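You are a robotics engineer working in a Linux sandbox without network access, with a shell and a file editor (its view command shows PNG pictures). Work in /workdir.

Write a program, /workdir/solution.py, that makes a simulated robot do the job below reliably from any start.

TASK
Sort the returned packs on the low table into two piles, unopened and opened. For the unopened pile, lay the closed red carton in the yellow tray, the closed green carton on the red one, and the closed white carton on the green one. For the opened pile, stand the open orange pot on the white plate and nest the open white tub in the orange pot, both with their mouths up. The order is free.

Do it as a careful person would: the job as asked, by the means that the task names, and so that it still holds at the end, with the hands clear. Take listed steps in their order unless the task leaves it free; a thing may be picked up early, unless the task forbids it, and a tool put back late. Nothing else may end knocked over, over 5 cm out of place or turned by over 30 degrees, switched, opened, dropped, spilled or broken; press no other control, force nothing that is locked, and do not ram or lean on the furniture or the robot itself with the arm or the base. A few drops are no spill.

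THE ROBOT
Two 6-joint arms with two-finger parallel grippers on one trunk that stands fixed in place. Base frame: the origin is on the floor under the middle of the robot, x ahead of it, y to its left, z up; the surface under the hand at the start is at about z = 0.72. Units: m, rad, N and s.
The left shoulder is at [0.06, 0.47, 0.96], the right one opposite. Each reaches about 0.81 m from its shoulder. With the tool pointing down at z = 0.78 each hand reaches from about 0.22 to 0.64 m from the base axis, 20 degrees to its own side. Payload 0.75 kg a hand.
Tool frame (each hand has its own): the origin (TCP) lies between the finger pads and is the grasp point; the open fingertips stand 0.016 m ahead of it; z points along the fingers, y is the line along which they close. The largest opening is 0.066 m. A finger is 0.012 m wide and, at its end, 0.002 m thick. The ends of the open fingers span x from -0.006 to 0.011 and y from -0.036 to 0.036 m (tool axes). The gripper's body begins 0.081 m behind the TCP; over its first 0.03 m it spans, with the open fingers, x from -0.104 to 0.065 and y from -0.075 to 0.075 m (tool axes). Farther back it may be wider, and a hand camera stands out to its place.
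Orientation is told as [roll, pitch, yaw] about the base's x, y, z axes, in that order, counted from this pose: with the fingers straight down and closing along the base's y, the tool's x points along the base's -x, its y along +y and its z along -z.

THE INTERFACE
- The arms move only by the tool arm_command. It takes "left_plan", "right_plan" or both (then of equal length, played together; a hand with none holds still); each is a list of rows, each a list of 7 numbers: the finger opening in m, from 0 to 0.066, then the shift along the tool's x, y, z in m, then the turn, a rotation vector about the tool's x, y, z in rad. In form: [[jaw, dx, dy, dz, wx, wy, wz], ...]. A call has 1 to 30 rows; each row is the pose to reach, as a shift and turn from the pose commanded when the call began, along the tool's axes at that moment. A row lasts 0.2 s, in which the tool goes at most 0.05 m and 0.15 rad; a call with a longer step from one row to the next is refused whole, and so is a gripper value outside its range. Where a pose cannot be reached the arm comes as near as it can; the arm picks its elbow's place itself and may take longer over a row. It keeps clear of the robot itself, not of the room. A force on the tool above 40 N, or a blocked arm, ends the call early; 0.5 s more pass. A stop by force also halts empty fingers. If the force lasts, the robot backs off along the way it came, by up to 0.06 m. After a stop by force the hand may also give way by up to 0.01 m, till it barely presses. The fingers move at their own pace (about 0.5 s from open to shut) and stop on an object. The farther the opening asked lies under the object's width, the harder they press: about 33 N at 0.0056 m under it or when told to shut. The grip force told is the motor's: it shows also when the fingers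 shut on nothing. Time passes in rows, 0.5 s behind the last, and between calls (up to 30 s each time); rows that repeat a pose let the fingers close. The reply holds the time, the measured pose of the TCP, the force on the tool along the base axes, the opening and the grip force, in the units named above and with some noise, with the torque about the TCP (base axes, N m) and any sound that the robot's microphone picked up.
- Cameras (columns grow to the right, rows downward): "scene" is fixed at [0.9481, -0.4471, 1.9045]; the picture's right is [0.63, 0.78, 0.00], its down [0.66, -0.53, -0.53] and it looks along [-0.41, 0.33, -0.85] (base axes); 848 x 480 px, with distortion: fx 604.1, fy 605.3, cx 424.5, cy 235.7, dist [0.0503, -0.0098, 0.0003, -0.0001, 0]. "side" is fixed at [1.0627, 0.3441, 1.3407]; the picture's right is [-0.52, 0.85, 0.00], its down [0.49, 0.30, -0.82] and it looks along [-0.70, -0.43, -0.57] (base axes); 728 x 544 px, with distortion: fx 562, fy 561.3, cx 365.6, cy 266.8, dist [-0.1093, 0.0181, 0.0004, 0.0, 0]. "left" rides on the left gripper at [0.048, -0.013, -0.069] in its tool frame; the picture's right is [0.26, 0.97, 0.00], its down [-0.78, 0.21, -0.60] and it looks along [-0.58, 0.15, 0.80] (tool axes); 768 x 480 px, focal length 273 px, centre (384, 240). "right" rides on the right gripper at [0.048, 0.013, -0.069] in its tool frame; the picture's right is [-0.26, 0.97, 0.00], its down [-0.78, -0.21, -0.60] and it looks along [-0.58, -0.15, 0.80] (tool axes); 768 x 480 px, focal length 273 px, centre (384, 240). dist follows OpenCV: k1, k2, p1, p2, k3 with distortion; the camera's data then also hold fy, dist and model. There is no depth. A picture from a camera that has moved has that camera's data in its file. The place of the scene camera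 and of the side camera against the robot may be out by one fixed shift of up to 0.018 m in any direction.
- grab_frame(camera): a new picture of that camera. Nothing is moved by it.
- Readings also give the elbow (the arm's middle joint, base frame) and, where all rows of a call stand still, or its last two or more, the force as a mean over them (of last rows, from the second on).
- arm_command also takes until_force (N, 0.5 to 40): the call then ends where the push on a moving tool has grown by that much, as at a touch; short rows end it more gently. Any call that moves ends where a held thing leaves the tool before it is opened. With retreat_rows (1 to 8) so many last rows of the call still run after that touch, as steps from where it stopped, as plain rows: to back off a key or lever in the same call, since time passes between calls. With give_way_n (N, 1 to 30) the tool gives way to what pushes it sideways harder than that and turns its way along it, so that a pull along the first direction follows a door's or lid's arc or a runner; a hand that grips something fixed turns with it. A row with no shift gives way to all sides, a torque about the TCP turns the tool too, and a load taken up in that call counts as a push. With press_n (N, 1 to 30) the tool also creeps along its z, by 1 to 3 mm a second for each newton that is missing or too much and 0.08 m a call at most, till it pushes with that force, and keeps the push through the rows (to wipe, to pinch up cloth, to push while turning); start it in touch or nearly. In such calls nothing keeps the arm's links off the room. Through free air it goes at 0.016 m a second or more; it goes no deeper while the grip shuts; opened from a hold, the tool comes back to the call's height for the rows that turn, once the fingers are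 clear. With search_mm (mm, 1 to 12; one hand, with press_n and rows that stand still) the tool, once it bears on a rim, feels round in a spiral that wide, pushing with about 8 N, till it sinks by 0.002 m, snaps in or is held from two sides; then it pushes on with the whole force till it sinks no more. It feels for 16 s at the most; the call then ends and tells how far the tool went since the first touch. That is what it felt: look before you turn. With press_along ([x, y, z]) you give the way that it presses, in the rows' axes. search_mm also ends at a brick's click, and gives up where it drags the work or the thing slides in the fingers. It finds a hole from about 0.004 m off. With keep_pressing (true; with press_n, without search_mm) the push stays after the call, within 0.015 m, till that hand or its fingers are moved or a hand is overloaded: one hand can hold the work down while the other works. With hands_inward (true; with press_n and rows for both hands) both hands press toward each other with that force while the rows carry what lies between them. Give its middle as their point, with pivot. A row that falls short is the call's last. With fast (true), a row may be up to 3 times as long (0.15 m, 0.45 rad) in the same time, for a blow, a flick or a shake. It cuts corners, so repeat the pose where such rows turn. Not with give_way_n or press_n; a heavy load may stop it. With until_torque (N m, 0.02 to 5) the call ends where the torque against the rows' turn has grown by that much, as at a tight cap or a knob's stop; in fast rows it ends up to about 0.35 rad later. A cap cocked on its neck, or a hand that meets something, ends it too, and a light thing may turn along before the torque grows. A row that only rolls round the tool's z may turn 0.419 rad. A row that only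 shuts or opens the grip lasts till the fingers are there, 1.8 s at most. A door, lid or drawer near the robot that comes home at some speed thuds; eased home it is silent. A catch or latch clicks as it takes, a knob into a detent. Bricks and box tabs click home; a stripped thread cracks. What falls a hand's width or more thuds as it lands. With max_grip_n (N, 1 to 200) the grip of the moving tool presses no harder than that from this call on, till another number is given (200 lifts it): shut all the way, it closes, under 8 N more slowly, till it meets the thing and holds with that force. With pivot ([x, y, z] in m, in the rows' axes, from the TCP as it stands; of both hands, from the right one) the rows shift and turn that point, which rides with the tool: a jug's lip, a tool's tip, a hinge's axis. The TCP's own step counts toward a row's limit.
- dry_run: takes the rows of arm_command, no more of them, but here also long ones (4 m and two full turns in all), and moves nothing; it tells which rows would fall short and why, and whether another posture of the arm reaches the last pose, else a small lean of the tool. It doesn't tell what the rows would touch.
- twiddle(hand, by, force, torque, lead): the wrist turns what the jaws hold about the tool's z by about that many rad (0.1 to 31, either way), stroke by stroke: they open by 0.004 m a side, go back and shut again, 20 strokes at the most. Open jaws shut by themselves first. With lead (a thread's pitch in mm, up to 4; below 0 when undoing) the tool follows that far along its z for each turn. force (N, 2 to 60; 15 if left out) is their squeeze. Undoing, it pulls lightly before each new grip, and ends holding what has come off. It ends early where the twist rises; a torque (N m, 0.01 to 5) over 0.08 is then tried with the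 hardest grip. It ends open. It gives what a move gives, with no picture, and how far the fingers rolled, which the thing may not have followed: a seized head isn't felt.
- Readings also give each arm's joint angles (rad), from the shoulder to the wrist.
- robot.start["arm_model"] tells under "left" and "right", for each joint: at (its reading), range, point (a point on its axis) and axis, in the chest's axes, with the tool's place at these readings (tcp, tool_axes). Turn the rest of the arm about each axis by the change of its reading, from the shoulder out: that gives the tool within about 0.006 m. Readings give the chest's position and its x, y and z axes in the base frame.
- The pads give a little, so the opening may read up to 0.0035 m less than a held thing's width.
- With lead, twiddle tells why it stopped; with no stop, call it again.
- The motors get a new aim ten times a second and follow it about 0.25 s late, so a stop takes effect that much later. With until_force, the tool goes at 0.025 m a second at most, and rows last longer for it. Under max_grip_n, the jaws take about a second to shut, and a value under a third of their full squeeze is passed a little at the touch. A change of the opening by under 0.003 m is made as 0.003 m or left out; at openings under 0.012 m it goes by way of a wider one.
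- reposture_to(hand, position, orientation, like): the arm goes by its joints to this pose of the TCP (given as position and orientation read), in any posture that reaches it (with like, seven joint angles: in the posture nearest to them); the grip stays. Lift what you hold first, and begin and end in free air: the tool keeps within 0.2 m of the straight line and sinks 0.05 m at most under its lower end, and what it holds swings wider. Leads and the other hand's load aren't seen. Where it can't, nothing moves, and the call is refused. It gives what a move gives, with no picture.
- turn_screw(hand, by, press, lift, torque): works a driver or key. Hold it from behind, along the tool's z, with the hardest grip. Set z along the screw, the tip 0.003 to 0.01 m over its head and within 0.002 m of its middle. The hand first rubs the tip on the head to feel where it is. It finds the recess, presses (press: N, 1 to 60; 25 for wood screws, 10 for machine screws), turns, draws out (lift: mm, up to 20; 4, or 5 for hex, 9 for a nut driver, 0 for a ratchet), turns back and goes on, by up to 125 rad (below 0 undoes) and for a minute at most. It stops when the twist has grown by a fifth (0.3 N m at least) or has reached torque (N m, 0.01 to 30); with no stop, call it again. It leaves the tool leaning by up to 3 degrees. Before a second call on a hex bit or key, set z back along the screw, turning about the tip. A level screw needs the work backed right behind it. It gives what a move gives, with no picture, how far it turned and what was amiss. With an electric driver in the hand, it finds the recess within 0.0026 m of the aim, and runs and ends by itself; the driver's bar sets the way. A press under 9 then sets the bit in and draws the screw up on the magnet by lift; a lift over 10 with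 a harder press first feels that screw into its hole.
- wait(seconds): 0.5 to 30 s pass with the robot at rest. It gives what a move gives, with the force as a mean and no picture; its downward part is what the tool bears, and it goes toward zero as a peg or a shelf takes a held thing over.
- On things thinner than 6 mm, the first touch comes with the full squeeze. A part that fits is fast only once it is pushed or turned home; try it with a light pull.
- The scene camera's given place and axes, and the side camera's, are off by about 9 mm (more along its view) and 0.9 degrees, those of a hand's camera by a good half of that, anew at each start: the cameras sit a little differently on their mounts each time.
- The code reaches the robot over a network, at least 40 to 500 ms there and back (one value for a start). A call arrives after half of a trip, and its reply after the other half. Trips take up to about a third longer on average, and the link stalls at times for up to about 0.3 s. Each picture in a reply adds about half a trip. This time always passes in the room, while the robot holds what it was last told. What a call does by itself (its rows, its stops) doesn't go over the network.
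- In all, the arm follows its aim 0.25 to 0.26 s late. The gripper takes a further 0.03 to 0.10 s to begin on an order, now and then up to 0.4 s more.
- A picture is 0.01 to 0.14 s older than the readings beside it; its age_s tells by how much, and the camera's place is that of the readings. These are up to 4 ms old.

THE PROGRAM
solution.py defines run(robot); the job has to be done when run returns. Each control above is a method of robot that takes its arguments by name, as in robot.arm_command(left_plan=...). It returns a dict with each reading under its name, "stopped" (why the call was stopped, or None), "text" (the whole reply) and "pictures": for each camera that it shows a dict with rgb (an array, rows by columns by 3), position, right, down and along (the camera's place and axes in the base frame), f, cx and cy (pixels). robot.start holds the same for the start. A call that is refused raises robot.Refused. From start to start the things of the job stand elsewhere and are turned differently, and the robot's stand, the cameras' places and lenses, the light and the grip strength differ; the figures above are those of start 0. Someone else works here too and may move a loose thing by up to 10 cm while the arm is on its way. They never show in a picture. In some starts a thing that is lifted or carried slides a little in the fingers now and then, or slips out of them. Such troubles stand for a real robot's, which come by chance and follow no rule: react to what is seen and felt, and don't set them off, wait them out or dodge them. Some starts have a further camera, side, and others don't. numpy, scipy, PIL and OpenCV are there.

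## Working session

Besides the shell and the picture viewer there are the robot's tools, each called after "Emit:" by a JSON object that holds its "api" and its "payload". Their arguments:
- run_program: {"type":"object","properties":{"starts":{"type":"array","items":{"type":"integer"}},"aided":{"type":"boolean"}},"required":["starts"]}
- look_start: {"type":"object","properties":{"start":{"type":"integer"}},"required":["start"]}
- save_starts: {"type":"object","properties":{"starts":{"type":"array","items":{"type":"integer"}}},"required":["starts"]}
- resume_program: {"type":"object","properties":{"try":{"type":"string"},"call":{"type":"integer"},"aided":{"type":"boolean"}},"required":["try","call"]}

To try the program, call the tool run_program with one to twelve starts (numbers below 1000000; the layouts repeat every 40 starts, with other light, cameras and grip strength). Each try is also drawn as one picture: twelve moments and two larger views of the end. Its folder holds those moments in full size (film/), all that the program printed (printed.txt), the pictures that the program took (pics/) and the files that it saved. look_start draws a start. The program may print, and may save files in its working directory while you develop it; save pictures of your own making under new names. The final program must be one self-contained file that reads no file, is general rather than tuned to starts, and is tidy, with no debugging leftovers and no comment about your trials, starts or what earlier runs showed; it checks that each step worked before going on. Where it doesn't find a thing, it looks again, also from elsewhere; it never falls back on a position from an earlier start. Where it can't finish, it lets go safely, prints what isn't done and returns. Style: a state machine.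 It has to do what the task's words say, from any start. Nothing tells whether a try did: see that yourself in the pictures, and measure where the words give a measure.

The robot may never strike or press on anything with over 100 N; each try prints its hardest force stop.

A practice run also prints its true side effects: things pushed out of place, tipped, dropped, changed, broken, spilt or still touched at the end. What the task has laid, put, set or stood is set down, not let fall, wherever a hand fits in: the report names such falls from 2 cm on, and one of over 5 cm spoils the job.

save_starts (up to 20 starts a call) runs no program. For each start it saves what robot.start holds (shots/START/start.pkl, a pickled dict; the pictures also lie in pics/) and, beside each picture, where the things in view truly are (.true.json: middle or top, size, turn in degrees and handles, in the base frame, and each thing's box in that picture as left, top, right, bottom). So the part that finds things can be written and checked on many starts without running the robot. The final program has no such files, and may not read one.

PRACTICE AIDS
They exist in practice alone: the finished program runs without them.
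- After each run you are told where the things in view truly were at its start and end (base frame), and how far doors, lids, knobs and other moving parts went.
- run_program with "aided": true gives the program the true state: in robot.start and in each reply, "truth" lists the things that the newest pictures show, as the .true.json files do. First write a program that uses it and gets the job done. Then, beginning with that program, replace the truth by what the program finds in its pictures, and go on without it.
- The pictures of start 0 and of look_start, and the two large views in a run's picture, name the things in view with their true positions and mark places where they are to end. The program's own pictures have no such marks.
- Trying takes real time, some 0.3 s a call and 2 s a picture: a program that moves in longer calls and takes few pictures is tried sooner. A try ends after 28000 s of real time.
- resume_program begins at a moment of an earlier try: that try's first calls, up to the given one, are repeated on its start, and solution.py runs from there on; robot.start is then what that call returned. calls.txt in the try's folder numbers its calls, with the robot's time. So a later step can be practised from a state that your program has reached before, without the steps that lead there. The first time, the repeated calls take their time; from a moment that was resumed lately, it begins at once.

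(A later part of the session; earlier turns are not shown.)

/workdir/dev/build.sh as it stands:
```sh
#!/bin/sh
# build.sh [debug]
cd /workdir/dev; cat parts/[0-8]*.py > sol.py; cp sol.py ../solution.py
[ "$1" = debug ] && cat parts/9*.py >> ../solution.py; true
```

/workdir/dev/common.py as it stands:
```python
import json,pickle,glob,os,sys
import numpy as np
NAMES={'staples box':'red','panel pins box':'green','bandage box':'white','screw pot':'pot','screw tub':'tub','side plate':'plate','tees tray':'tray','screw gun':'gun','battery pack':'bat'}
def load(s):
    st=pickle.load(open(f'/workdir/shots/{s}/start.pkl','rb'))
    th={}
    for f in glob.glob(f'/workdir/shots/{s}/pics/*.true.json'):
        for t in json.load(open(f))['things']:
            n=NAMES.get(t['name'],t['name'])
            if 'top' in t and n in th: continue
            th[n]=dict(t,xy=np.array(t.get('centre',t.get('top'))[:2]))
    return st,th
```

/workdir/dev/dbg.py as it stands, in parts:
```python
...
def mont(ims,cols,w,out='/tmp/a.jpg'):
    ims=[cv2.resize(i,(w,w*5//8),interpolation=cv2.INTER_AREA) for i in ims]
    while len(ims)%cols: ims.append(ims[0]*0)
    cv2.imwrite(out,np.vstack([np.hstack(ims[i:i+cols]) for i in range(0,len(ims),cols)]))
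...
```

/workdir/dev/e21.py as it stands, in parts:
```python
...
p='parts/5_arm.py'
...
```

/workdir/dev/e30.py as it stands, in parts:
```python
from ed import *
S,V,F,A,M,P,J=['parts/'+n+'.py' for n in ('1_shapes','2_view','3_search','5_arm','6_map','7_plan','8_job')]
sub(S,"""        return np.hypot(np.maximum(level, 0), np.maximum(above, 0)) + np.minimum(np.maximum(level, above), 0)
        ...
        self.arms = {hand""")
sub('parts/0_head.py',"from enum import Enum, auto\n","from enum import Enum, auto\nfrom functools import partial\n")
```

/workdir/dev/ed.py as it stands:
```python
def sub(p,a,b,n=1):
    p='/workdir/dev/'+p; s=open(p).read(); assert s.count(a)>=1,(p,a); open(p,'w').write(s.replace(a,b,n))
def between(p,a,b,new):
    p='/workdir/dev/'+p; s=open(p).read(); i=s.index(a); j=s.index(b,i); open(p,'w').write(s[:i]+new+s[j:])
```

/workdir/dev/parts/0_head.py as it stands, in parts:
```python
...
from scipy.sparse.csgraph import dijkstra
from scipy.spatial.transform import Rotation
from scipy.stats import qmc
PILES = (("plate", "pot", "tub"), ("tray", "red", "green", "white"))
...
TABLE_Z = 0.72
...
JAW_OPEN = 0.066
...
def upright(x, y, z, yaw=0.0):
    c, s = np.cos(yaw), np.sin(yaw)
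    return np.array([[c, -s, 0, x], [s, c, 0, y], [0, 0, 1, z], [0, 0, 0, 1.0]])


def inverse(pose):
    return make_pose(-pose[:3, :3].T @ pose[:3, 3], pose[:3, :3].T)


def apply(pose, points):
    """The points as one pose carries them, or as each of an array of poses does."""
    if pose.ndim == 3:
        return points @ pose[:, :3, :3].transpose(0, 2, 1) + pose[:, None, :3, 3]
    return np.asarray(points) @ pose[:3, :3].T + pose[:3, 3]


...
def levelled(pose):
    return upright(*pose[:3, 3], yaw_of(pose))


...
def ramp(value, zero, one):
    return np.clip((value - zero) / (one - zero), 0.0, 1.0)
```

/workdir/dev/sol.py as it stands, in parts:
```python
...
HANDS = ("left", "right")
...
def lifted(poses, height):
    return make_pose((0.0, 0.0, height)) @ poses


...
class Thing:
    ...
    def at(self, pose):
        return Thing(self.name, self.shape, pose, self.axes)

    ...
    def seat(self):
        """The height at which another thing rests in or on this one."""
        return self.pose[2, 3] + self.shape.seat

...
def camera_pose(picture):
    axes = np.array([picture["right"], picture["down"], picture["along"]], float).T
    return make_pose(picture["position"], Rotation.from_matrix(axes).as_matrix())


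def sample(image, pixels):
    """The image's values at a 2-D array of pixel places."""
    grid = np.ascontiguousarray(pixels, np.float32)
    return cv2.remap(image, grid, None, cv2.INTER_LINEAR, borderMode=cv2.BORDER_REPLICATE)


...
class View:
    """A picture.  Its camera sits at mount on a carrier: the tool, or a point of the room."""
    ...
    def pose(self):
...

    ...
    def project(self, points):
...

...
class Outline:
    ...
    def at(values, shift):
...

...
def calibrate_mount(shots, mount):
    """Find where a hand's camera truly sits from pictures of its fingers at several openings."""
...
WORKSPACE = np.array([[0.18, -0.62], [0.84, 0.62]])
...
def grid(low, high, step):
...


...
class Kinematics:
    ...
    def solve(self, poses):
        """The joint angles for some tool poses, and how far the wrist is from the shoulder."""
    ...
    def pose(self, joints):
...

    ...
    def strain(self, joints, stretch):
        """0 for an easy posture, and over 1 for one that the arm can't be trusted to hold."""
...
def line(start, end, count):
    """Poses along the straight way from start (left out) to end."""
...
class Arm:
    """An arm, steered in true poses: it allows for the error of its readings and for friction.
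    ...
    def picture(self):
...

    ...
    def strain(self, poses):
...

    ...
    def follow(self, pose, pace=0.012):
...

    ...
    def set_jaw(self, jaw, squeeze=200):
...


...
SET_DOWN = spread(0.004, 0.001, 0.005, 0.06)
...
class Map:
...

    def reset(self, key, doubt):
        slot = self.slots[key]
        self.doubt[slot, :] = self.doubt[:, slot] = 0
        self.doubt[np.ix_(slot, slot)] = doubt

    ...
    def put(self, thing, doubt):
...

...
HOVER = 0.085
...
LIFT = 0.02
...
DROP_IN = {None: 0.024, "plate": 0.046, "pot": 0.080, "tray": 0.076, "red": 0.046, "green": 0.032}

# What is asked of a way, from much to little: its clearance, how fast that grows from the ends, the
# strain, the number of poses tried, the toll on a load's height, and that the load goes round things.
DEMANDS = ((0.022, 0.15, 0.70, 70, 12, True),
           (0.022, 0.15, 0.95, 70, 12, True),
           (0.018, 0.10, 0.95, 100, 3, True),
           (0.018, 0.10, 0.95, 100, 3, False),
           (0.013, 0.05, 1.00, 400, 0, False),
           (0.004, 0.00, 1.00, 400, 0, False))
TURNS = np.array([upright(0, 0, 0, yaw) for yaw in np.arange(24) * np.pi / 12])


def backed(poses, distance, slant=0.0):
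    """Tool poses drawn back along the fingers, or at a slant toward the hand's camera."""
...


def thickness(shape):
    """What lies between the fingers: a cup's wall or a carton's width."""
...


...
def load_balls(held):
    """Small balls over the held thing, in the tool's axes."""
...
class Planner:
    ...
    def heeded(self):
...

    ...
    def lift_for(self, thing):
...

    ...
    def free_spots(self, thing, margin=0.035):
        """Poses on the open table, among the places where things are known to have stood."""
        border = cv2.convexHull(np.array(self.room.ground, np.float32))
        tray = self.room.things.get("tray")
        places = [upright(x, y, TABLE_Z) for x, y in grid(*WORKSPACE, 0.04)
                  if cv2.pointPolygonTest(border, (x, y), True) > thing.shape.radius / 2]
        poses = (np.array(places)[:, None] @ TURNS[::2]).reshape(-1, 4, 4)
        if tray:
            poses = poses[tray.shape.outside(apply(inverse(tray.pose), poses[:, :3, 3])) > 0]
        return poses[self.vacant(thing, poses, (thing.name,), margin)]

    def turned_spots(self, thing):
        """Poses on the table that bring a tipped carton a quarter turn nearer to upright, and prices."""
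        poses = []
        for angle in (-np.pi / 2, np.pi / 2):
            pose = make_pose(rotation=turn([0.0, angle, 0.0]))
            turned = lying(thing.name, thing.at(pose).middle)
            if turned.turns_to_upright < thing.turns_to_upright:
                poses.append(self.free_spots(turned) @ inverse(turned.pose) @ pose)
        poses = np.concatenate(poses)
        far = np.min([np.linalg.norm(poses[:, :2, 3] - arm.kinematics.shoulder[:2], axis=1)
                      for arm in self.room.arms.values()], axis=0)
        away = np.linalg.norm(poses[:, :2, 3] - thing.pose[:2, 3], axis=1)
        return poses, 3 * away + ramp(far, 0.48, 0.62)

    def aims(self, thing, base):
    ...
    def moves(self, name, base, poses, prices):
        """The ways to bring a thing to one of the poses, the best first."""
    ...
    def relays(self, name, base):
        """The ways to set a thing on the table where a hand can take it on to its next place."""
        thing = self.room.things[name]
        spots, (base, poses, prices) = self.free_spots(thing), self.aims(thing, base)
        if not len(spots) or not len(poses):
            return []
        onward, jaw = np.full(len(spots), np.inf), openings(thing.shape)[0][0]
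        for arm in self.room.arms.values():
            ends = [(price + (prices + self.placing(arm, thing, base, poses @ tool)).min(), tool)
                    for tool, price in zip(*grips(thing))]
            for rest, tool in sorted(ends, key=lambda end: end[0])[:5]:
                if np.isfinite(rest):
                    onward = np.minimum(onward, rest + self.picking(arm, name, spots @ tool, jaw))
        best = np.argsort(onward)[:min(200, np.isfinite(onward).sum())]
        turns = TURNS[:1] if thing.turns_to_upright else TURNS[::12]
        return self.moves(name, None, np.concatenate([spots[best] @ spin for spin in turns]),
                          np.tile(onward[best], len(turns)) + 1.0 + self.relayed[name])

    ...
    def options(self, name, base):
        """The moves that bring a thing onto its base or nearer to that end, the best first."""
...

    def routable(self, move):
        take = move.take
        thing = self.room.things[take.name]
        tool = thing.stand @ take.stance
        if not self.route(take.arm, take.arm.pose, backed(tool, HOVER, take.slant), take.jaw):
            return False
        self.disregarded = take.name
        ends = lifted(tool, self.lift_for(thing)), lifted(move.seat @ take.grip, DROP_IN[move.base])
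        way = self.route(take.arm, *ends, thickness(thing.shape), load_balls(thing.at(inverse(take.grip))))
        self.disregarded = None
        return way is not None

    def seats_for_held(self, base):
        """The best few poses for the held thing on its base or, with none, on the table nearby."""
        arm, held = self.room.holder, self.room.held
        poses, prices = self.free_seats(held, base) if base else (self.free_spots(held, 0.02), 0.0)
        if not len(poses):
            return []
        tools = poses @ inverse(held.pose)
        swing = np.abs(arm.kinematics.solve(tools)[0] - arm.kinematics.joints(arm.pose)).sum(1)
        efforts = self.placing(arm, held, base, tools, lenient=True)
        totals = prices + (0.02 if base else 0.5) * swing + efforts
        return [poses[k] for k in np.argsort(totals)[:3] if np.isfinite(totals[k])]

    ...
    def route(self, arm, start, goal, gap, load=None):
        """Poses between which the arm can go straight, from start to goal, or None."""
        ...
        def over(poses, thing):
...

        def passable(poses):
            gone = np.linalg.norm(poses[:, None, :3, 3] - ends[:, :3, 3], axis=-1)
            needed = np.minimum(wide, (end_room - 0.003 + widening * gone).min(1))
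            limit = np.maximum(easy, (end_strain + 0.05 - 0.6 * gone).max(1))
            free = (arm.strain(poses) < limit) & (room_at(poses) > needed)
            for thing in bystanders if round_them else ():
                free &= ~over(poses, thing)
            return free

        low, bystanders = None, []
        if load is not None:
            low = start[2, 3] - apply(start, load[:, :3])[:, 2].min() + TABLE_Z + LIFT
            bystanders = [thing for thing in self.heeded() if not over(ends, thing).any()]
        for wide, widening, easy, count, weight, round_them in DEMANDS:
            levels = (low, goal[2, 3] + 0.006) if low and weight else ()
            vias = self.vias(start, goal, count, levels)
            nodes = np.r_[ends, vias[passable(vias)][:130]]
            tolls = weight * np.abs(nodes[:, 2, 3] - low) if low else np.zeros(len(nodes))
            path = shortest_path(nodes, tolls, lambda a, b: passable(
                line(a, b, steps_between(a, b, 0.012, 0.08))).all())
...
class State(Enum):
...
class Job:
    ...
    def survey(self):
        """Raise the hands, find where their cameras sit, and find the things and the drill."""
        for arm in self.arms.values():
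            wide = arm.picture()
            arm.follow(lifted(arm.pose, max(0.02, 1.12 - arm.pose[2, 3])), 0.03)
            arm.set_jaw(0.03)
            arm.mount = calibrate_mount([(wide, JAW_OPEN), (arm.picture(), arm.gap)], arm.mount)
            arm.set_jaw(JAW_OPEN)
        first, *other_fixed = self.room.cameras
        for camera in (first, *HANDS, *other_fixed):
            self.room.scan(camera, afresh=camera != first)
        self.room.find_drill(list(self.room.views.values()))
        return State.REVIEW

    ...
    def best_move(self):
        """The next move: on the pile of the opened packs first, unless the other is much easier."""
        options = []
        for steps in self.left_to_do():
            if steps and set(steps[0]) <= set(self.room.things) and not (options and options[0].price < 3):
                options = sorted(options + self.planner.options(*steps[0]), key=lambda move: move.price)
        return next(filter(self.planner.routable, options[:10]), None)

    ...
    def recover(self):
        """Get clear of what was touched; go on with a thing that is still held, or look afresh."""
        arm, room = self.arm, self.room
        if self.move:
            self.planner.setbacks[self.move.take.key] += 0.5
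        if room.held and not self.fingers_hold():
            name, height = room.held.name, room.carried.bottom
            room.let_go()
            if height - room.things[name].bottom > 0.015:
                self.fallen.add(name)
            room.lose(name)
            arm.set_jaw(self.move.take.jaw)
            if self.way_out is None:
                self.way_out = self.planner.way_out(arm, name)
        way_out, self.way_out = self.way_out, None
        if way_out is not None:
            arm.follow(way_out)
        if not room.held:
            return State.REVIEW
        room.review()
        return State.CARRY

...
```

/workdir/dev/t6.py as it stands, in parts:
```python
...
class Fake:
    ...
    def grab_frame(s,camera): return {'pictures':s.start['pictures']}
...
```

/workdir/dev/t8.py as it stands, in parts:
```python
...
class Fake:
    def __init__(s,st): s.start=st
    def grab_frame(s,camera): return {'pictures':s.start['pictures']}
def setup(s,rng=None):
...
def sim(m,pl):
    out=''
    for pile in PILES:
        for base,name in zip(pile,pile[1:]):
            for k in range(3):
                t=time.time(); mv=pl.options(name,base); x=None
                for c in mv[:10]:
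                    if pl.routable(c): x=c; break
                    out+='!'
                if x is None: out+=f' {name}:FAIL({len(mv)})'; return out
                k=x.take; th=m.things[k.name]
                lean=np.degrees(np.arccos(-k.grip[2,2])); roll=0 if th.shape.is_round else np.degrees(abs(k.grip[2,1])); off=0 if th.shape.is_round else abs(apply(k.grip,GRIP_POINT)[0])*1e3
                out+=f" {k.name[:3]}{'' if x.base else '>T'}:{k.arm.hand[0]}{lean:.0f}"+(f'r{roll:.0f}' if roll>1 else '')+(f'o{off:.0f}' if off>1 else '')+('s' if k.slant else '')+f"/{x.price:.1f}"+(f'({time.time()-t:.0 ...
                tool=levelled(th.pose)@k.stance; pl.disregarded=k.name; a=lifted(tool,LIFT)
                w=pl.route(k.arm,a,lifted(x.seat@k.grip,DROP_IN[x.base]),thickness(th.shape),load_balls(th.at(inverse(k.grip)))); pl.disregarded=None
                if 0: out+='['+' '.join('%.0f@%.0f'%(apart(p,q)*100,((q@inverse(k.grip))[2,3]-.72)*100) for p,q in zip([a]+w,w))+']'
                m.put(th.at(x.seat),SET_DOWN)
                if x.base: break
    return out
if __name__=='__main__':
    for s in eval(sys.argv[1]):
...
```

```bash
cd /workdir && cat > solution.py <<'E'
def run(robot):
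    print(robot.start["text"][:700])
    robot.grab_frame(camera="scene")
    robot.grab_frame(camera="left")
E
grep -n "MOVE\|via\|CARRY" runs/016_start1005/log.txt | cut -c1-200 | head -40
```

```text
19:[ 22 26s]   MOVE pot->plate right lean 16 skew 0 at [-23.5  40.6  39. ] turns 0 votes 0.00 jaw 0.028 slant 0.0 price 0.2/0.3
31:[ 41 65s]   via [292.5 -89.  788.8] off [-0.6  0.   0. ]
34:[ 42 65s] CARRY (real 125) err [ 1.7  2.3  0.  -1.4 -1.2  4.8]
37:[ 45 78s]   via [292.7 -89.3 859.5] off [-1.7 -0.6 -2.9]
38:[ 46 81s]   via [ 447.5 -161.2  901.9] off [-1.8  1.6  2.4]
39:[ 47 84s]   via [ 528.7 -198.6  859.1] off [ 1.  -0.7  0.6]
44:[ 51 88s]   via [ 601.7 -233.   819.3] off [-2.2  2.4  3. ]
66:[ 80 119s]   MOVE tub->pot right lean 20 skew 0 at [ 36.6 -21.1  62. ] turns 0 votes 0.00 jaw 0.028 slant 0.0 price 0.2/0.3
78:[ 98 147s]   via [ 478.3 -228.6  813.5] off [-3.2 -1.2 -2.1]
81:[ 99 147s] CARRY (real 329) err [-0.8  2.3 -3.4 -2.  -1.   4.2]
83:[101 151s]   via [ 575.5 -301.7  888.7] off [-0.4  0.4 -0.3]
87:[104 156s]   via [ 637.4 -291.9  882.7] off [ 0.9 -1.   1. ]
110:[144 202s]   MOVE red->None left lean 20 skew 0 at [-15.3   0.   18. ] turns 0 votes 1.00 jaw 0.066 slant 0.0 price 1.7/10.2
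122:[165 254s]   via [353.6 125.3 766. ] off [ 0.5 -0.9  0.7]
125:[166 254s] CARRY (real 600) err [-1.6  0.5 -0.7 -0.8  1.8 -0. ]
126:[167 259s]   via [318.3  91.5 767.2] off [1.4 0.2 3.4]
127:[168 262s]   via [318.3  91.5 972.5] off [ 0.1 -0.4 -1.7]
128:[169 265s]   via [192.7  18.7 964.6] off [1.9 1.2 0.6]
129:[170 270s]   via [250.  -62.8 912.2] off [-1.2  0.8 -2.6]
130:[171 272s]   via [271.1 -86.4 849.5] off [ 2.6 -0.4  2.7]
133:[173 274s]   via [ 300.3 -118.4  770.6] off [-1.6 -0.2  0.3]
155:[196 306s]   MOVE red->tray right lean 40 skew 0 at [ 0. -0. 18.] turns 0 votes 1.00 jaw 0.066 slant 0.0 price 1.3/6.5
167:[216 348s]   via [ 303.8 -139.3  766.5] off [-1.7 -1.1 -1.5]
170:[217 348s] CARRY (real 811) err [-6.6  1.9 -2.2 -1.1 -1.2  4.6]
172:[219 352s]   via [ 490.1 -100.2  767.2] off [ 1.2 -3.4  2. ]
173:[220 354s]   via [505.1 -98.  842.5] off [ 1.  -1.2 -3.6]
174:[221 356s]   via [535.9 -70.3 838.1] off [-2.1  0.9  3.6]
179:[225 360s]   via [600.6  -7.7 836.5] off [-0.8 -1.7 -0.5]
198:[257 397s]   MOVE green->red right lean 40 skew 0 at [ 0.  0. 24.] turns 0 votes 1.00 jaw 0.066 slant 0.0 price 1.0/1.7
210:[277 431s]   via [312.5 -11.7 770.9] off [-1.5 -0.9 -1.3]
213:[278 431s] CARRY (real 1019) err [-2.9 -2.7 -5.6 -0.7 -2.2  3.6]
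216:[281 442s]   via [380.5  10.5 841.4] off [-0.1 -2.7 -1.7]
217:[282 445s]   via [548.6 -28.9 856. ] off [-0.3  1.8  3.6]
221:[285 448s]   via [596.9  -7.9 831.1] off [ 2.3 -1.2  1.6]
241:[313 480s]   MOVE white->None left lean 20 skew 0 at [ 0. -0. 40.] turns 0 votes 1.00 jaw 0.062 slant 0.0 price 0.3/3.0
253:[331 512s]   via [456.7   2.6 789.6] off [-1.2  1.6 -3.5]
256:[332 512s] CARRY (real 1206) err [ 1.8  1.5 -1.  -0.5  1.2 -0.3]
257:[333 515s]   via [428.1   7.  787.8] off [ 2.4  0.6 -0.2]
260:[335 518s]   via [339.3  19.8 794.6] off [-0.4  0.3 -0. ]
278:[355 543s]   MOVE white->green right lean 45 skew 0 at [ 0.  0. 40.] turns 0 votes 1.00 jaw 0.062 slant 0.0 price 1.2/1.7
```

Emit:
{"api": "resume_program", "payload": {"try": "015_start1005", "call": 166}}

```text
start 1005: the program ran to its end; ended at 270 s after 2 calls; force stops 0; side effects: staples box on the floor; staples box was dropped, not set down; picture: runs/017_start1005/film.png
truly, at the start (base frame, m): staples box middle [0.339, 0.143, 0.735], turned -48.0 degrees; tees tray top [0.603, 0.02, 0.723], turned 4.0 degrees; panel pins box middle [0.311, -0.01, 0.74], turned -37.0 degrees; bandage box middle [0.456, 0.005, 0.75], turned -57.0 degrees; screw pot middle [0.312, -0.132, 0.75], turned 86.0 degrees; side plate top [0.644, -0.255, 0.726], turned -10.0 degrees; screw tub middle [0.437, -0.21, 0.755], turned 59.0 degrees; screw pot top [0.312, -0.132, 0.724], turned 86.0 degrees; screw gun middle [0.349, 0.3, 0.877], turned 95.0 degrees; screw gun direction switch middle [0.357, 0.281, 0.894], slid to 0.0 (shut 0.0, open 0.012); screw gun trigger middle [0.349, 0.3, 0.883], slid to -0.0 (shut 0.0, open 0.006); battery pack middle [0.35, 0.29, 0.749], turned 95.0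 degrees; screw gun chuck middle [0.337, 0.437, 0.93], turned to 0.0 degrees (shut 0.0, open 360.0); tees tray middle [0.603, 0.02, 0.742], turned 4.0 degrees; side plate middle [0.644, -0.255, 0.73], turned -10.0 degrees
truly, at the end (base frame, m): staples box middle [0.455, -0.052, 0.046], turned -132.0 degrees; tees tray top [0.603, 0.02, 0.723], turned 4.0 degrees; panel pins box middle [0.311, -0.01, 0.74], turned -37.0 degrees; bandage box middle [0.456, 0.005, 0.75], turned -57.0 degrees; screw pot middle [0.647, -0.258, 0.756], turned 118.0 degrees; side plate top [0.644, -0.255, 0.726], turned -10.0 degrees; screw tub middle [0.648, -0.258, 0.765], turned -24.0 degrees; screw pot top [0.647, -0.258, 0.73], turned 118.0 degrees; screw gun middle [0.349, 0.3, 0.877], turned 95.0 degrees; screw gun direction switch middle [0.357, 0.281, 0.894], slid to 0.0 (shut 0.0, open 0.012); screw gun trigger middle [0.349, 0.3, 0.883], slid to -0.0 (shut 0.0, open 0.006); battery pack middle [0.35, 0.29, 0.749], turned 95.0 degrees; tees tray middle [0.603, 0.02, 0.742], turned 4.0 degrees; screw gun chuck middle [0.337, 0.437, 0.93], turned to 0.0 degrees (shut 0.0, open 360.0)
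truly, parts that move: screw gun direction switch slides from 0 (shut) to 12 (open) mm: 0 at the start, 0 to 0 on the way, 0 at the end; screw gun trigger slides from 0 (shut) to 6 (open) mm: -0 at the start, -0 to -0 on the way, -0 at the end; screw gun chuck turns from 0 (shut) to 360 (open) degrees: 0 at the start, 0 to 0 on the way, 0 at the end
clock: 269.4
left_position: [0.2641, 0.0695, 0.8753]
left_orientation: [0.044, 0.352, -0.862]
left_ft_force: [-5.1, 9.4, -2.1]
left_ft_torque: [-0.31, -0.07, 0.06]
left_finger_gap: 0.0
left_finger_force: 25.0
left_joint angles: [1.084, 0.675, 0.0, 1.216, 0.033, 1.604, 0.208]
left_elbow: [0.169, 0.2631, 1.1569]
right_position: [0.3392, -0.3918, 1.128]
right_orientation: [0.014, -0.405, 1.077]
right_ft_force: [-0.5, 1.2, -2.0]
right_ft_torque: [0.0, -0.13, -0.05]
right_finger_gap: 0.0657
right_finger_force: 0.0
right_joint angles: [0.031, -0.365, 0.0, 1.768, 0.356, 1.541, -1.025]
right_elbow: [0.009, -0.4719, 1.261]
left joints allow a turn about the tool's z of: [3.142, -2.793]
chest position
```

```bash
cd /workdir/dev && ./build.sh; cat dbg.py | head -40; grep -l "SURVEY" ../runs/*/printed.txt; cat > t25.py <<'E'
from t8 import *
for s in range(40):
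    st,th=load(s); rb=Fake(st); o=''
    for h in HANDS:
        a=Arm(rb,h); p=lifted(a.pose,max(.02,1.12-a.pose[2,3])); j,r=a.kinematics.solve(p[None])
        o+=f" {h} {np.round(a.pose[:3,3],2)} strain {a.strain(a.pose[None])[0]:.2f}->{a.strain(p[None])[0]:.2f} r{r[0]:.2f}"
    if s in(0,1,2,9) or '1.' in o.split('->')[1][:2] or '1.' in o.split('->')[2][:2]: print(s,o)
E
python t25.py
```

```text
from common import *
from sol import *
np.set_printoptions(precision=1,suppress=True,linewidth=220)
R0=np.diag([-1.,1,-1])
def rpose(r,h): return make_pose(r[h+'_position'],Rotation.from_euler('xyz',r[h+'_orientation']).as_matrix()@R0)
def tposes(th): return {n:Thing(n,SHAPES[n],upright(*th[n]['xy'],0.72,np.radians(th[n]['yaw']+(90 if n=='tray' else 0)))) for n in SHAPES if n in th}
def draw(view,poses,text='',k=1):
    im=(255*(view.rgb[:,:,::-1]/255)**0.75).astype(np.uint8).copy(); c=view.clear()<.5; im[c,0]=np.minimum(255,im[c,0].astype(int)+40)
    im=cv2.resize(im,None,fx=k,fy=k,interpolation=cv2.INTER_CUBIC)
    for n in poses:
        o=outline_of(view,n,poses)
        for u,kd in zip(o.pixels,o.kinds): cv2.circle(im,tuple((((u+.5)*k-.5)*16).astype(int)),16,[(255,0,255),(255,255,0),(255,0,0)][kd],-1,cv2.LINE_AA,4)
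    cv2.putText(im,text,(5,im.shape[0]-8),0,0.7,(0,255,255),2); return im
def mont(ims,cols,w,out='/tmp/a.jpg'):
    ims=[cv2.resize(i,(w,w*5//8),interpolation=cv2.INTER_AREA) for i in ims]
    while len(ims)%cols: ims.append(ims[0]*0)
    cv2.imwrite(out,np.vstack([np.hstack(ims[i:i+cols]) for i in range(0,len(ims),cols)]))
def mmdeg(d): return np.r_[d[:3]*1e3,np.degrees(d[3:])]
../runs/015_start1002/printed.txt
../runs/015_start1009/printed.txt
0  left [0.3 0.1 1.1] strain 0.37->0.66 r0.56 right [ 0.3 -0.1  1. ] strain 0.00->0.62 r0.56
1  left [0.3 0.1 1. ] strain 0.48->1.00 r0.59 right [ 0.4 -0.2  1. ] strain 0.00->0.76 r0.57
2  left [0.3 0.1 1. ] strain 0.00->0.58 r0.55 right [ 0.3 -0.1  1. ] strain 0.30->0.78 r0.57
5  left [0.3 0.1 1. ] strain 0.36->1.29 r0.61 right [ 0.3 -0.2  1. ] strain 0.00->0.54 r0.54
6  left [0.3 0.1 1. ] strain 0.53->1.35 r0.62 right [ 0.3 -0.2  1.1] strain 0.25->0.42 r0.51
7  left [0.4 0.2 1. ] strain 0.00->0.55 r0.55 right [ 0.3 -0.1  1. ] strain 0.37->1.00 r0.59
9  left [0.4 0.2 1. ] strain 0.00->0.56 r0.55 right [ 0.3 -0.1  1.1] strain 0.35->0.62 r0.56
10  left [0.3 0.  1. ] strain 0.84->1.46 r0.63 right [ 0.4 -0.4  1. ] strain 0.00->0.37 r0.48
14  left [0.3 0.1 1.1] strain 0.08->0.56 r0.55 right [ 0.3 -0.1  1. ] strain 0.33->1.04 r0.60
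17  left [0.4 0.3 1. ] strain 0.00->0.57 r0.55 right [ 0.3 -0.1  1. ] strain 0.56->1.04 r0.60
21  left [0.3 0.1 1. ] strain 0.30->1.04 r0.60 right [ 0.3 -0.2  1.1] strain 0.15->0.46 r0.52
27  left [0.3 0.1 1.1] strain 0.62->1.05 r0.60 right [ 0.3 -0.3  1.1] strain 0.06->0.40 r0.50
37  left [0.4 0.3 1. ] strain 0.00->0.64 r0.56 right [ 0.3 -0.1  1. ] strain 0.28->1.01 r0.59
38  left [0.3 0.  1.1] strain 0.77->1.29 r0.61 right [ 0.4 -0.3  1.1] strain 0.01->0.51 r0.54
```

```bash
cd /workdir/dev && cat > t26.py <<'E'
from t8 import *
ims=[]
for s in [0,2,5,10,15,17,29,30,34,22,25,38]:
    st,th=load(s); m,pl=setup(s); pic=st['pictures']['scene']; v=View(pic,camera_pose(pic),np.eye(4))
    xs,ys=np.meshgrid(np.arange(.1,.95,.0025),np.arange(.7,-.7,-.0025),indexing='ij')
    top=sample(v.rgb,v.project(np.dstack([xs,ys,xs*0+.72])))[:,:,::-1]
    im=(255*(top/255)**.7).astype(np.uint8).copy()
    px=lambda p:np.c_[(.7-p[:,1])/.0025,(p[:,0]-.1)/.0025].astype(np.int32)
    cv2.polylines(im,[px(cv2.convexHull(np.array(m.ground,np.float32))[:,0])],True,(255,0,255),1)
    for x in np.arange(.2,.91,.1): cv2.line(im,(0,int((x-.1)/.0025)),(12,int((x-.1)/.0025)),(0,255,255),2)
    cv2.putText(im,str(s),(20,25),0,.8,(0,255,255),2); ims.append(im)
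mont(ims,3,500,'/tmp/a.jpg')
E
python t26.py
```

```text
(no output)
```

View /tmp/a.jpg

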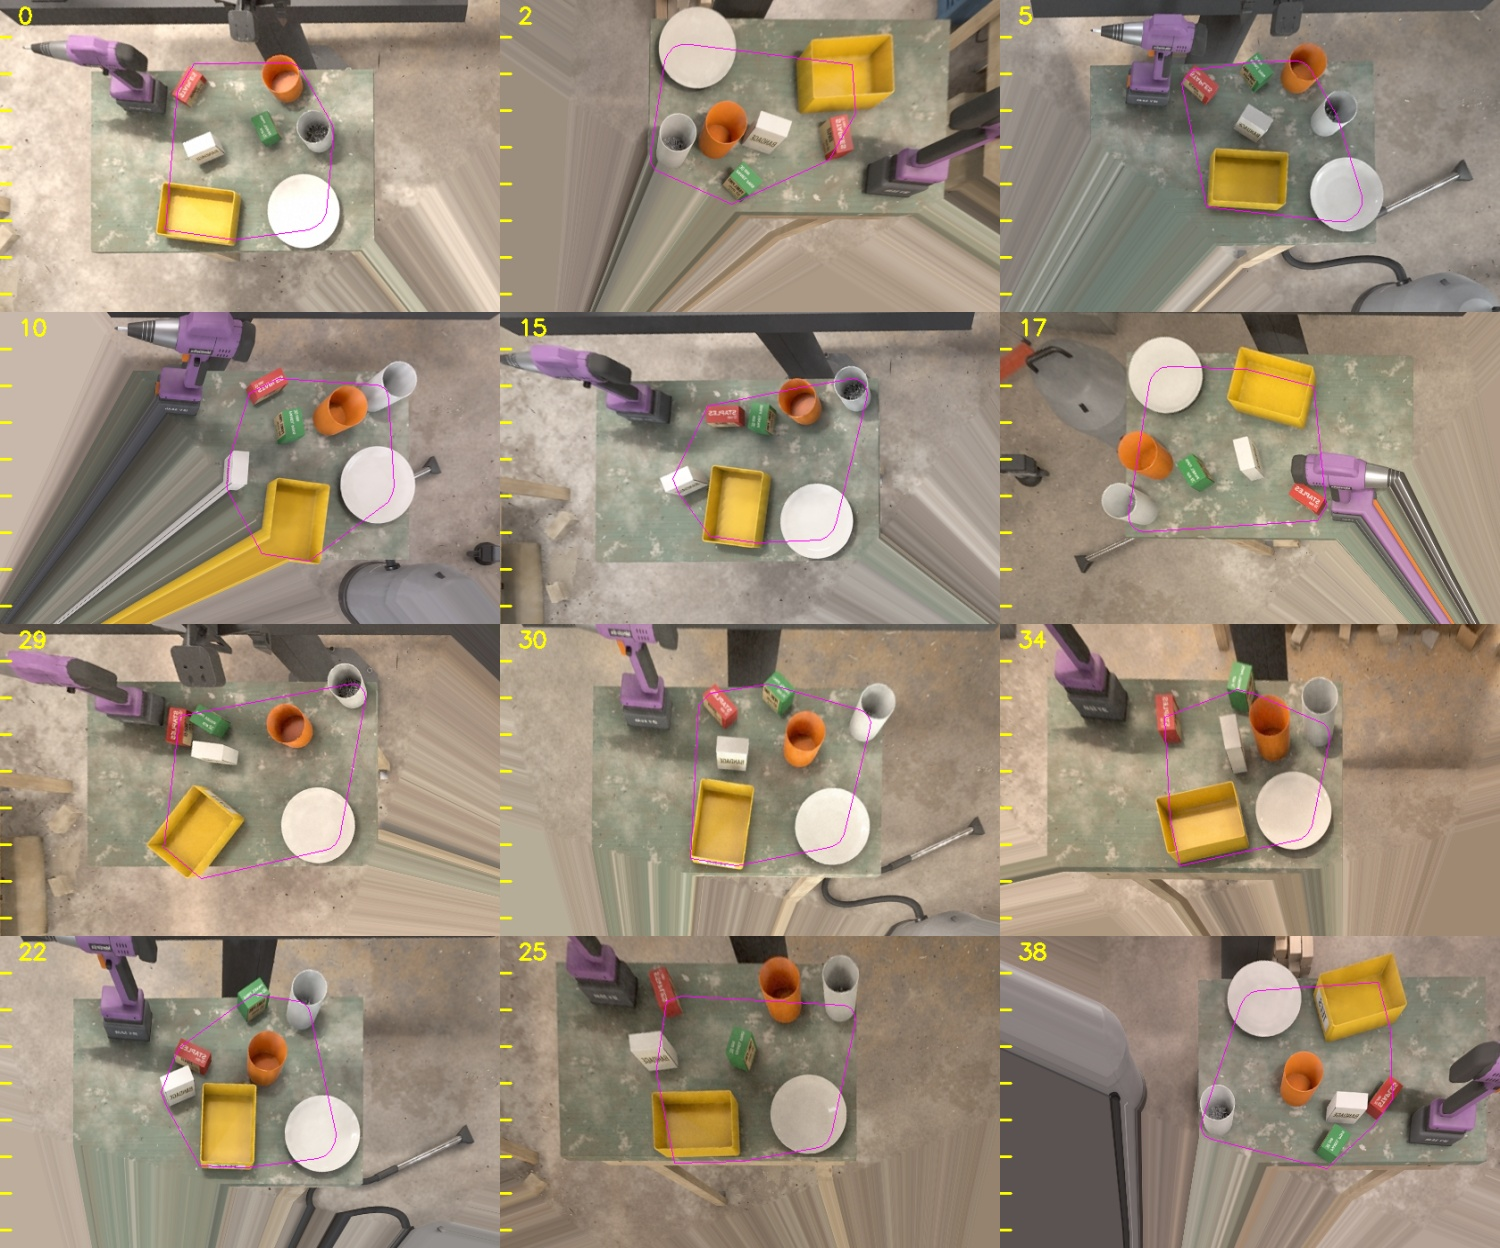

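```bash
cd /workdir/dev && cat > e31.py <<'E'
from ed import *
S,V,F,A,M,P,J=['parts/'+n+'.py' for n in ('1_shapes','2_view','3_search','5_arm','6_map','7_plan','8_job')]
sub('parts/0_head.py',"from scipy.spatial.transform","from scipy.spatial import ConvexHull\nfrom scipy.spatial.transform")
sub(M,'''    def reset(self, key, doubt):''','''    def inland(self, places):
        """How far places lie within the part of the table on which things are known to have stood."""
        borders = ConvexHull(self.ground + [part.pose[:2, 3] for part in self.drill[:1]]).equations
        return -(places[..., :2] @ borders[:, :2].T + borders[:, 2]).max(-1)

    def reset(self, key, doubt):''')
between(P,"# What is asked of a way","TURNS = ","""# What is asked of a way, from much to little: its clearance, how fast that grows from the ends, the
# strain, the number of poses tried, the toll on a load's hazard, that the load stays over the table,
# and that it goes round other things.
DEMANDS = ((0.022, 0.15, 0.70, 70, 1.2, True, True),
           (0.022, 0.15, 0.95, 70, 1.2, True, True),
           (0.018, 0.10, 0.95, 100, 0.3, True, True),
           (0.018, 0.10, 0.95, 100, 0.6, True, False),
           (0.013, 0.05, 1.00, 400, 0.0, True, False),
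           (0.013, 0.05, 1.00, 400, 0.0, False, False),
           (0.004, 0.00, 1.00, 400, 0.0, False, False))
""")
sub(P,"""        border = cv2.convexHull(np.array(self.room.ground, np.float32))
        tray = self.room.things.get("tray")
        places = [upright(x, y, TABLE_Z) for x, y in grid(*WORKSPACE, 0.04)
                  if cv2.pointPolygonTest(border, (x, y), True) > thing.shape.radius / 2]
        poses = (np.array(places)[:, None] @ TURNS[::2]).reshape(-1, 4, 4)
""","""        tray = self.room.things.get("tray")
        places = np.array([upright(x, y, TABLE_Z) for x, y in grid(*WORKSPACE, 0.04)])
        places = places[self.room.inland(places[:, :3, 3]) > thing.shape.radius / 2]
        poses = (places[:, None] @ TURNS[::2]).reshape(-1, 4, 4)
""")
sub(P,"""    def turned_spots(self, thing):""",'''    def detours(self, thing, spots):
        """The prices of setting a thing down on the way: far off, or near the table's edge."""
        away = np.linalg.norm(spots[:, :2, 3] - thing.pose[:2, 3], axis=1)
        return 3 * away + ramp(self.room.inland(spots[:, :3, 3]), 0.07, 0.02)

    def turned_spots(self, thing):''')
sub(P,"""        away = np.linalg.norm(poses[:, :2, 3] - thing.pose[:2, 3], axis=1)
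        return poses, 3 * away + ramp(far, 0.48, 0.62)
""","""        return poses, self.detours(thing, poses) + ramp(far, 0.48, 0.62)
""")
sub(P,"""        best = np.argsort(onward)""","""        onward += self.detours(thing, spots)
        best = np.argsort(onward)""")
sub(P,"""np.tile(onward[best], len(turns)) + 1.0 + self.relayed[name])""","""np.tile(onward[best], len(turns)) + 0.7 + self.relayed[name])""")
between(P,"    def routable(self, move):","    def seats_for_held",'''    def hazard(self, poses, load):
        """For each tool pose, how bad a fall of the load would be: high, or near the table's edge."""
        points = apply(poses, load[:, :3])
        height = np.maximum(points[..., 2].min(1) - TABLE_Z, 0.0)
        return 10 * height + 4 * ramp(self.room.inland(points.mean(1)), 0.03 + 0.5 * height, 0.0)

    def way_price(self, move):
        """The hazard summed over the way that a move's load would take; infinite if there is no way."""
        take = move.take
        thing = self.room.things[take.name]
        tool, load = thing.stand @ take.stance, load_balls(thing.at(inverse(take.grip)))
        if not self.route(take.arm, take.arm.pose, backed(tool, HOVER, take.slant), take.jaw):
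            return np.inf
        self.disregarded = take.name
        start = lifted(tool, self.lift_for(thing))
        goal = lifted(move.seat @ take.grip, DROP_IN[move.base])
        way = self.route(take.arm, start, goal, thickness(thing.shape), load)
        self.disregarded = None
        if way is None:
            return np.inf
        return sum(np.linalg.norm(b[:3, 3] - a[:3, 3]) * self.hazard(line(a, b, 8), load).mean()
                   for a, b in zip([start] + way, way))

    def best(self, moves):
        """Of some moves in the order of their prices, the cheapest with its way counted in, or None."""
        least, chosen = np.inf, None
        for move in moves[:10]:
            if move.price + 0.6 < least:
                total = move.price + self.way_price(move)
                if total < least:
                    least, chosen = total, move
        return chosen

''')
sub(P,"""            for thing in bystanders if round_them else ():
                free &= ~over(poses, thing)
            return free

        low, bystanders = None, []
        if load is not None:
            low = start[2, 3] - apply(start, load[:, :3])[:, 2].min() + TABLE_Z + LIFT
            bystanders = [thing for thing in self.heeded() if not over(ends, thing).any()]
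        for wide, widening, easy, count, weight, round_them in DEMANDS:
            levels = (low, goal[2, 3] + 0.006) if low and weight else ()
            vias = self.vias(start, goal, count, levels)
            nodes = np.r_[ends, vias[passable(vias)][:130]]
            tolls = weight * np.abs(nodes[:, 2, 3] - low) if low else np.zeros(len(nodes))
""","""            if loaded and over_table:
                free &= inland(poses) > min(0.04, inland(ends).min() - 0.005)
            for thing in bystanders if round_them else ():
                free &= ~over(poses, thing)
            return free

        loaded, levels, bystanders = load is not None, (), []
        if loaded:
            low = start[2, 3] - apply(start, load[:, :3])[:, 2].min() + TABLE_Z + LIFT
            levels = (low, goal[2, 3] + 0.006)
            bystanders = [thing for thing in self.heeded() if not over(ends, thing).any()]
        for wide, widening, easy, count, weight, over_table, round_them in DEMANDS:
            vias = self.vias(start, goal, count, levels if weight else ())
            nodes = np.r_[ends, vias[passable(vias)][:130]]
            tolls = weight * self.hazard(nodes, load) if loaded else np.zeros(len(nodes))
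""")
sub(P,"""        def passable(poses):
            gone""","""        def inland(poses):
            return self.room.inland(apply(poses, load[:, :3]).mean(1))

        def passable(poses):
            gone""")
sub(J,"next(filter(self.planner.routable, options[:10]), None)","self.planner.best(options)")
sub(J,"""            wide = arm.picture()
            arm.follow(lifted(arm.pose, max(0.02, 1.12 - arm.pose[2, 3])), 0.03)
            arm.set_jaw(0.03)
            arm.mount = calibrate_mount([(wide, JAW_OPEN), (arm.picture(), arm.gap)], arm.mount)
""","""            wide = (arm.picture(), arm.gap)
            poses = line(arm.pose, lifted(arm.pose, max(0.02, 1.12 - arm.pose[2, 3])), 8)
            for pose in poses[arm.strain(poses) < 0.85][-1:]:
                arm.follow(pose, 0.03)
            arm.set_jaw(0.03)
            arm.mount = calibrate_mount([wide, (arm.picture(), arm.gap)], arm.mount)
""")
sub(J,"""        if not room.held:
            return State.REVIEW
""","""        if not room.held:
            return State.REVIEW if room.views else State.SURVEY
""")
E
python e31.py && ./build.sh && cat > t27.py <<'E'
from t8 import *
def sim2(m,pl):
    out=''; tot=0
    for pile in PILES:
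        for base,name in zip(pile,pile[1:]):
            for k in range(4):
                t=time.time(); mv=pl.options(name,base); x=pl.best(mv)
                if x is None: out+=f' {name}:FAIL({len(mv)})'; return out
                k=x.take; th=m.things[k.name]
                lean=np.degrees(np.arccos(-k.grip[2,2]))
                tool=levelled(th.pose)@k.stance; pl.disregarded=k.name; a=lifted(tool,LIFT); load=load_balls(th.at(inverse(k.grip)))
                w=pl.route(k.arm,a,lifted(x.seat@k.grip,DROP_IN[x.base]),thickness(th.shape),load); pl.disregarded=None
                if w:
                    e=sum(np.linalg.norm(b[:3,3]-a_[:3,3])*pl.hazard(line(a_,b,8),load).mean() for a_,b in zip([a]+w,w)); tot+=e
                    pts=apply(np.array([a]+w),load[:,:3]); hs=pts[...,2].min(1).max()-.72; inl=m.inland(pts.mean(1)).min()
                out+=f" {k.name[:3]}{'' if x.base else '>T'}:{k.arm.hand[0]}{lean:.0f}/{x.price:.1f}"+(f"[{e:.1f} h{hs*100:.0f} i{inl*100:.0f}]" if w else '[NOWAY]')+(f'({time.time()-t:.0f}s)' if time.time()-t>20 else '')
                m.put(th.at(x.seat),SET_DOWN)
                if x.base: break
    return f'{tot:.1f}'+out
if __name__=='__main__':
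    for s in eval(sys.argv[1]): print(s,sim2(*setup(s)),flush=True)
E
export OMP_NUM_THREADS=1 OPENBLAS_NUM_THREADS=1; (timeout 560 python t27.py "[5,0,3,4,15,1,2,6]" > /tmp/o1 2>&1 &  timeout 560 python t27.py "[17,29,30,19,28,32,34,7]" > /tmp/o2 2>&1; wait); cat /tmp/o1 /tmp/o2
```

```text
5 1.4 pot:r16/0.3[0.4 h12 i4] tub:r20/0.4[0.2 h10 i4] red>T:l21/10.8[0.0 h2 i5] red:l30/8.1[0.2 h10 i7] gre:l30/2.3[0.3 h10 i4] whi:l31/3.4[0.2 h12 i7]
0 1.8 pot:r35/1.0[0.3 h14 i4] tub:r35/1.1[0.3 h11 i4] red:l42/7.9[0.6 h13 i4](30s) gre:l40/1.6[0.3 h9 i5] whi:l40/1.7[0.3 h12 i5]
3 1.2 pot:r30/0.8[0.1 h6 i6] tub:r35/0.9[0.3 h11 i4] red:l35/5.7[0.3 h9 i2] gre:l30/2.0[0.2 h10 i6] whi:l36/2.1[0.2 h14 i7]
4 1.6 pot:r30/0.8[0.1 h6 i4] tub:r35/0.9[0.3 h11 i4] red:l35/6.1[0.6 h14 i4](34s) gre:l45/2.2[0.3 h10 i6] whi>T:l10/2.5[0.0 h2 i13] whi:l45/1.6[0.3 h12 i6]
15 1.2 pot:r30/0.7[0.2 h7 i5] tub:r35/0.9[0.3 h11 i4] red>T:l0/9.2[0.0 h2 i5] red:l30/8.1[0.2 h10 i6] gre:l35/2.1[0.2 h10 i8] whi:l45/2.4[0.3 h12 i4]
1 1.0 pot:r16/0.2[0.1 h6 i6] tub:r20/0.4[0.3 h12 i4] red:l25/3.8[0.3 h8 i4] gre:l30/0.9[0.2 h10 i4] whi:l26/2.4[0.2 h11 i13]
2 1.0 pot:l4/0.1[0.1 h6 i6] tub:l3/0.0[0.2 h11 i4] red:r10/0.3[0.2 h10 i8] gre>T:l40/3.1[0.1 h2 i4] gre:r5/0.1[0.2 h9 i8] whi:l45/2.6[0.3 h13 i8]
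6 1.2 pot:r7/0.0[0.1 h6 i6] tub:r6/0.1[0.2 h10 i4] red:l20/3.1[0.3 h8 i4] gre:l25/0.7[0.4 h12 i6] whi:l30/1.0[0.2 h11 i6]
17 1.0 pot:l4/0.0[0.1 h6 i6] tub:l15/0.4[0.2 h10 i4] red:r27/7.5[0.2 h10 i4] gre:l25/0.4[0.2 h9 i6] whi:l40/1.3[0.2 h11 i6]
29 1.3 pot:r25/0.6[0.1 h6 i6] tub:r30/0.8[0.3 h11 i4] red:l31/8.4[0.2 h10 i7] gre>T:l7/4.1[0.0 h2 i7] gre:l40/1.5[0.3 h10 i7] whi>T:l5/2.9[0.0 h2 i10] whi:l45/1.5[0.3 h14 i10]
30 1.2 pot:r25/0.5[0.1 h6 i6] tub:r30/0.7[0.3 h13 i4] red>T:l10/7.6[0.0 h2 i5] red:l35/6.3[0.3 h10 i5](32s) gre:l35/2.1[0.2 h10 i4] whi>T:l10/2.6[0.0 h2 i18] whi:l40/1.2[0.2 h12 i12]
19 1.3 pot:r30/0.9[0.1 h6 i4] tub:r35/1.0[0.3 h11 i4] red:l35/6.5[0.3 h10 i4](25s) gre>T:l0/2.5[0.0 h2 i9] gre:l40/1.7[0.2 h10 i6] whi:l45/1.5[0.3 h13 i6]
28 1.4 pot:r20/0.5[0.1 h6 i4] tub:r25/0.6[0.4 h11 i4] red:l30/6.3[0.4 h10 i3] gre:l35/2.4[0.3 h10 i4] whi:l40/1.4[0.2 h12 i7]
32 1.3 pot:r30/0.7[0.1 h6 i6] tub:r30/0.8[0.3 h11 i4] red:l26/5.5[0.2 h9 i6] gre:l35/1.3[0.4 h11 i4] whi>T:l10/2.3[0.0 h2 i13] whi:l40/1.1[0.3 h11 i6]
34 1.1 pot:r30/0.7[0.1 h6 i6] tub:r35/0.9[0.3 h11 i4] red:l35/5.4[0.2 h10 i6] gre:l40/2.3[0.2 h9 i3] whi:l45/1.5[0.3 h11 i6]
7 1.1 pot:r25/0.5[0.1 h6 i4] tub:r30/0.7[0.3 h10 i4] red:l35/2.8[0.3 h10 i6] gre:l35/1.1[0.2 h9 i8] whi>T:l0/2.0[0.0 h2 i6] whi:l40/1.2[0.2 h11 i7]
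```

```bash
cd /workdir/dev && ./build.sh debug; cat lg.py
```

```text
# lg.py RUNPREFIX [full] : compact view of logs
import sys,glob,re
for d in sorted(glob.glob('/workdir/runs/'+sys.argv[1]+'*')):
    print('==',d.split('/')[-1]); L=open(d+'/log.txt').read().split('\n'); line=''
    for l in L:
        m=re.match(r'\[ *(\d+) (\d+)s\] +(.*)',l)
        if not m: 
            if l.strip(): print(l[:200])
            continue
        n,t,b=m.groups()
        if b.startswith('MOVE'): print(line); line=f'[{n}] '+re.sub(r' +',' ',b.split(' jaw')[0])[5:]+' p'+b.split('price ')[1]+' |'
        elif b.startswith('TROUBLE'): line+=f' !![{n}]'+b[16:75]
        elif b.startswith('LOSE'): line+=f' {b}'
        elif b.startswith('find') and int(n)>20: line+=' '+re.sub(r'array| +',' ',b)[:60]
        elif b.startswith('held'):
            v=[float(x) for x in re.search(r'\[(.*)\]',b).group(1).split()]; line+=f" h{b[5:9]}({v[0]:.0f},{v[1]:.0f},{v[2]:.0f};{max(map(abs,v[3:])):.0f})"
        elif b.startswith('feel'): line+=' f'+b.split()[2]
        elif b.startswith('jaw 0.000'): line+=' g'+b.split()[3][3:]
        elif b.startswith('REPLY'): line+=' REPLY'
    print(line)
```

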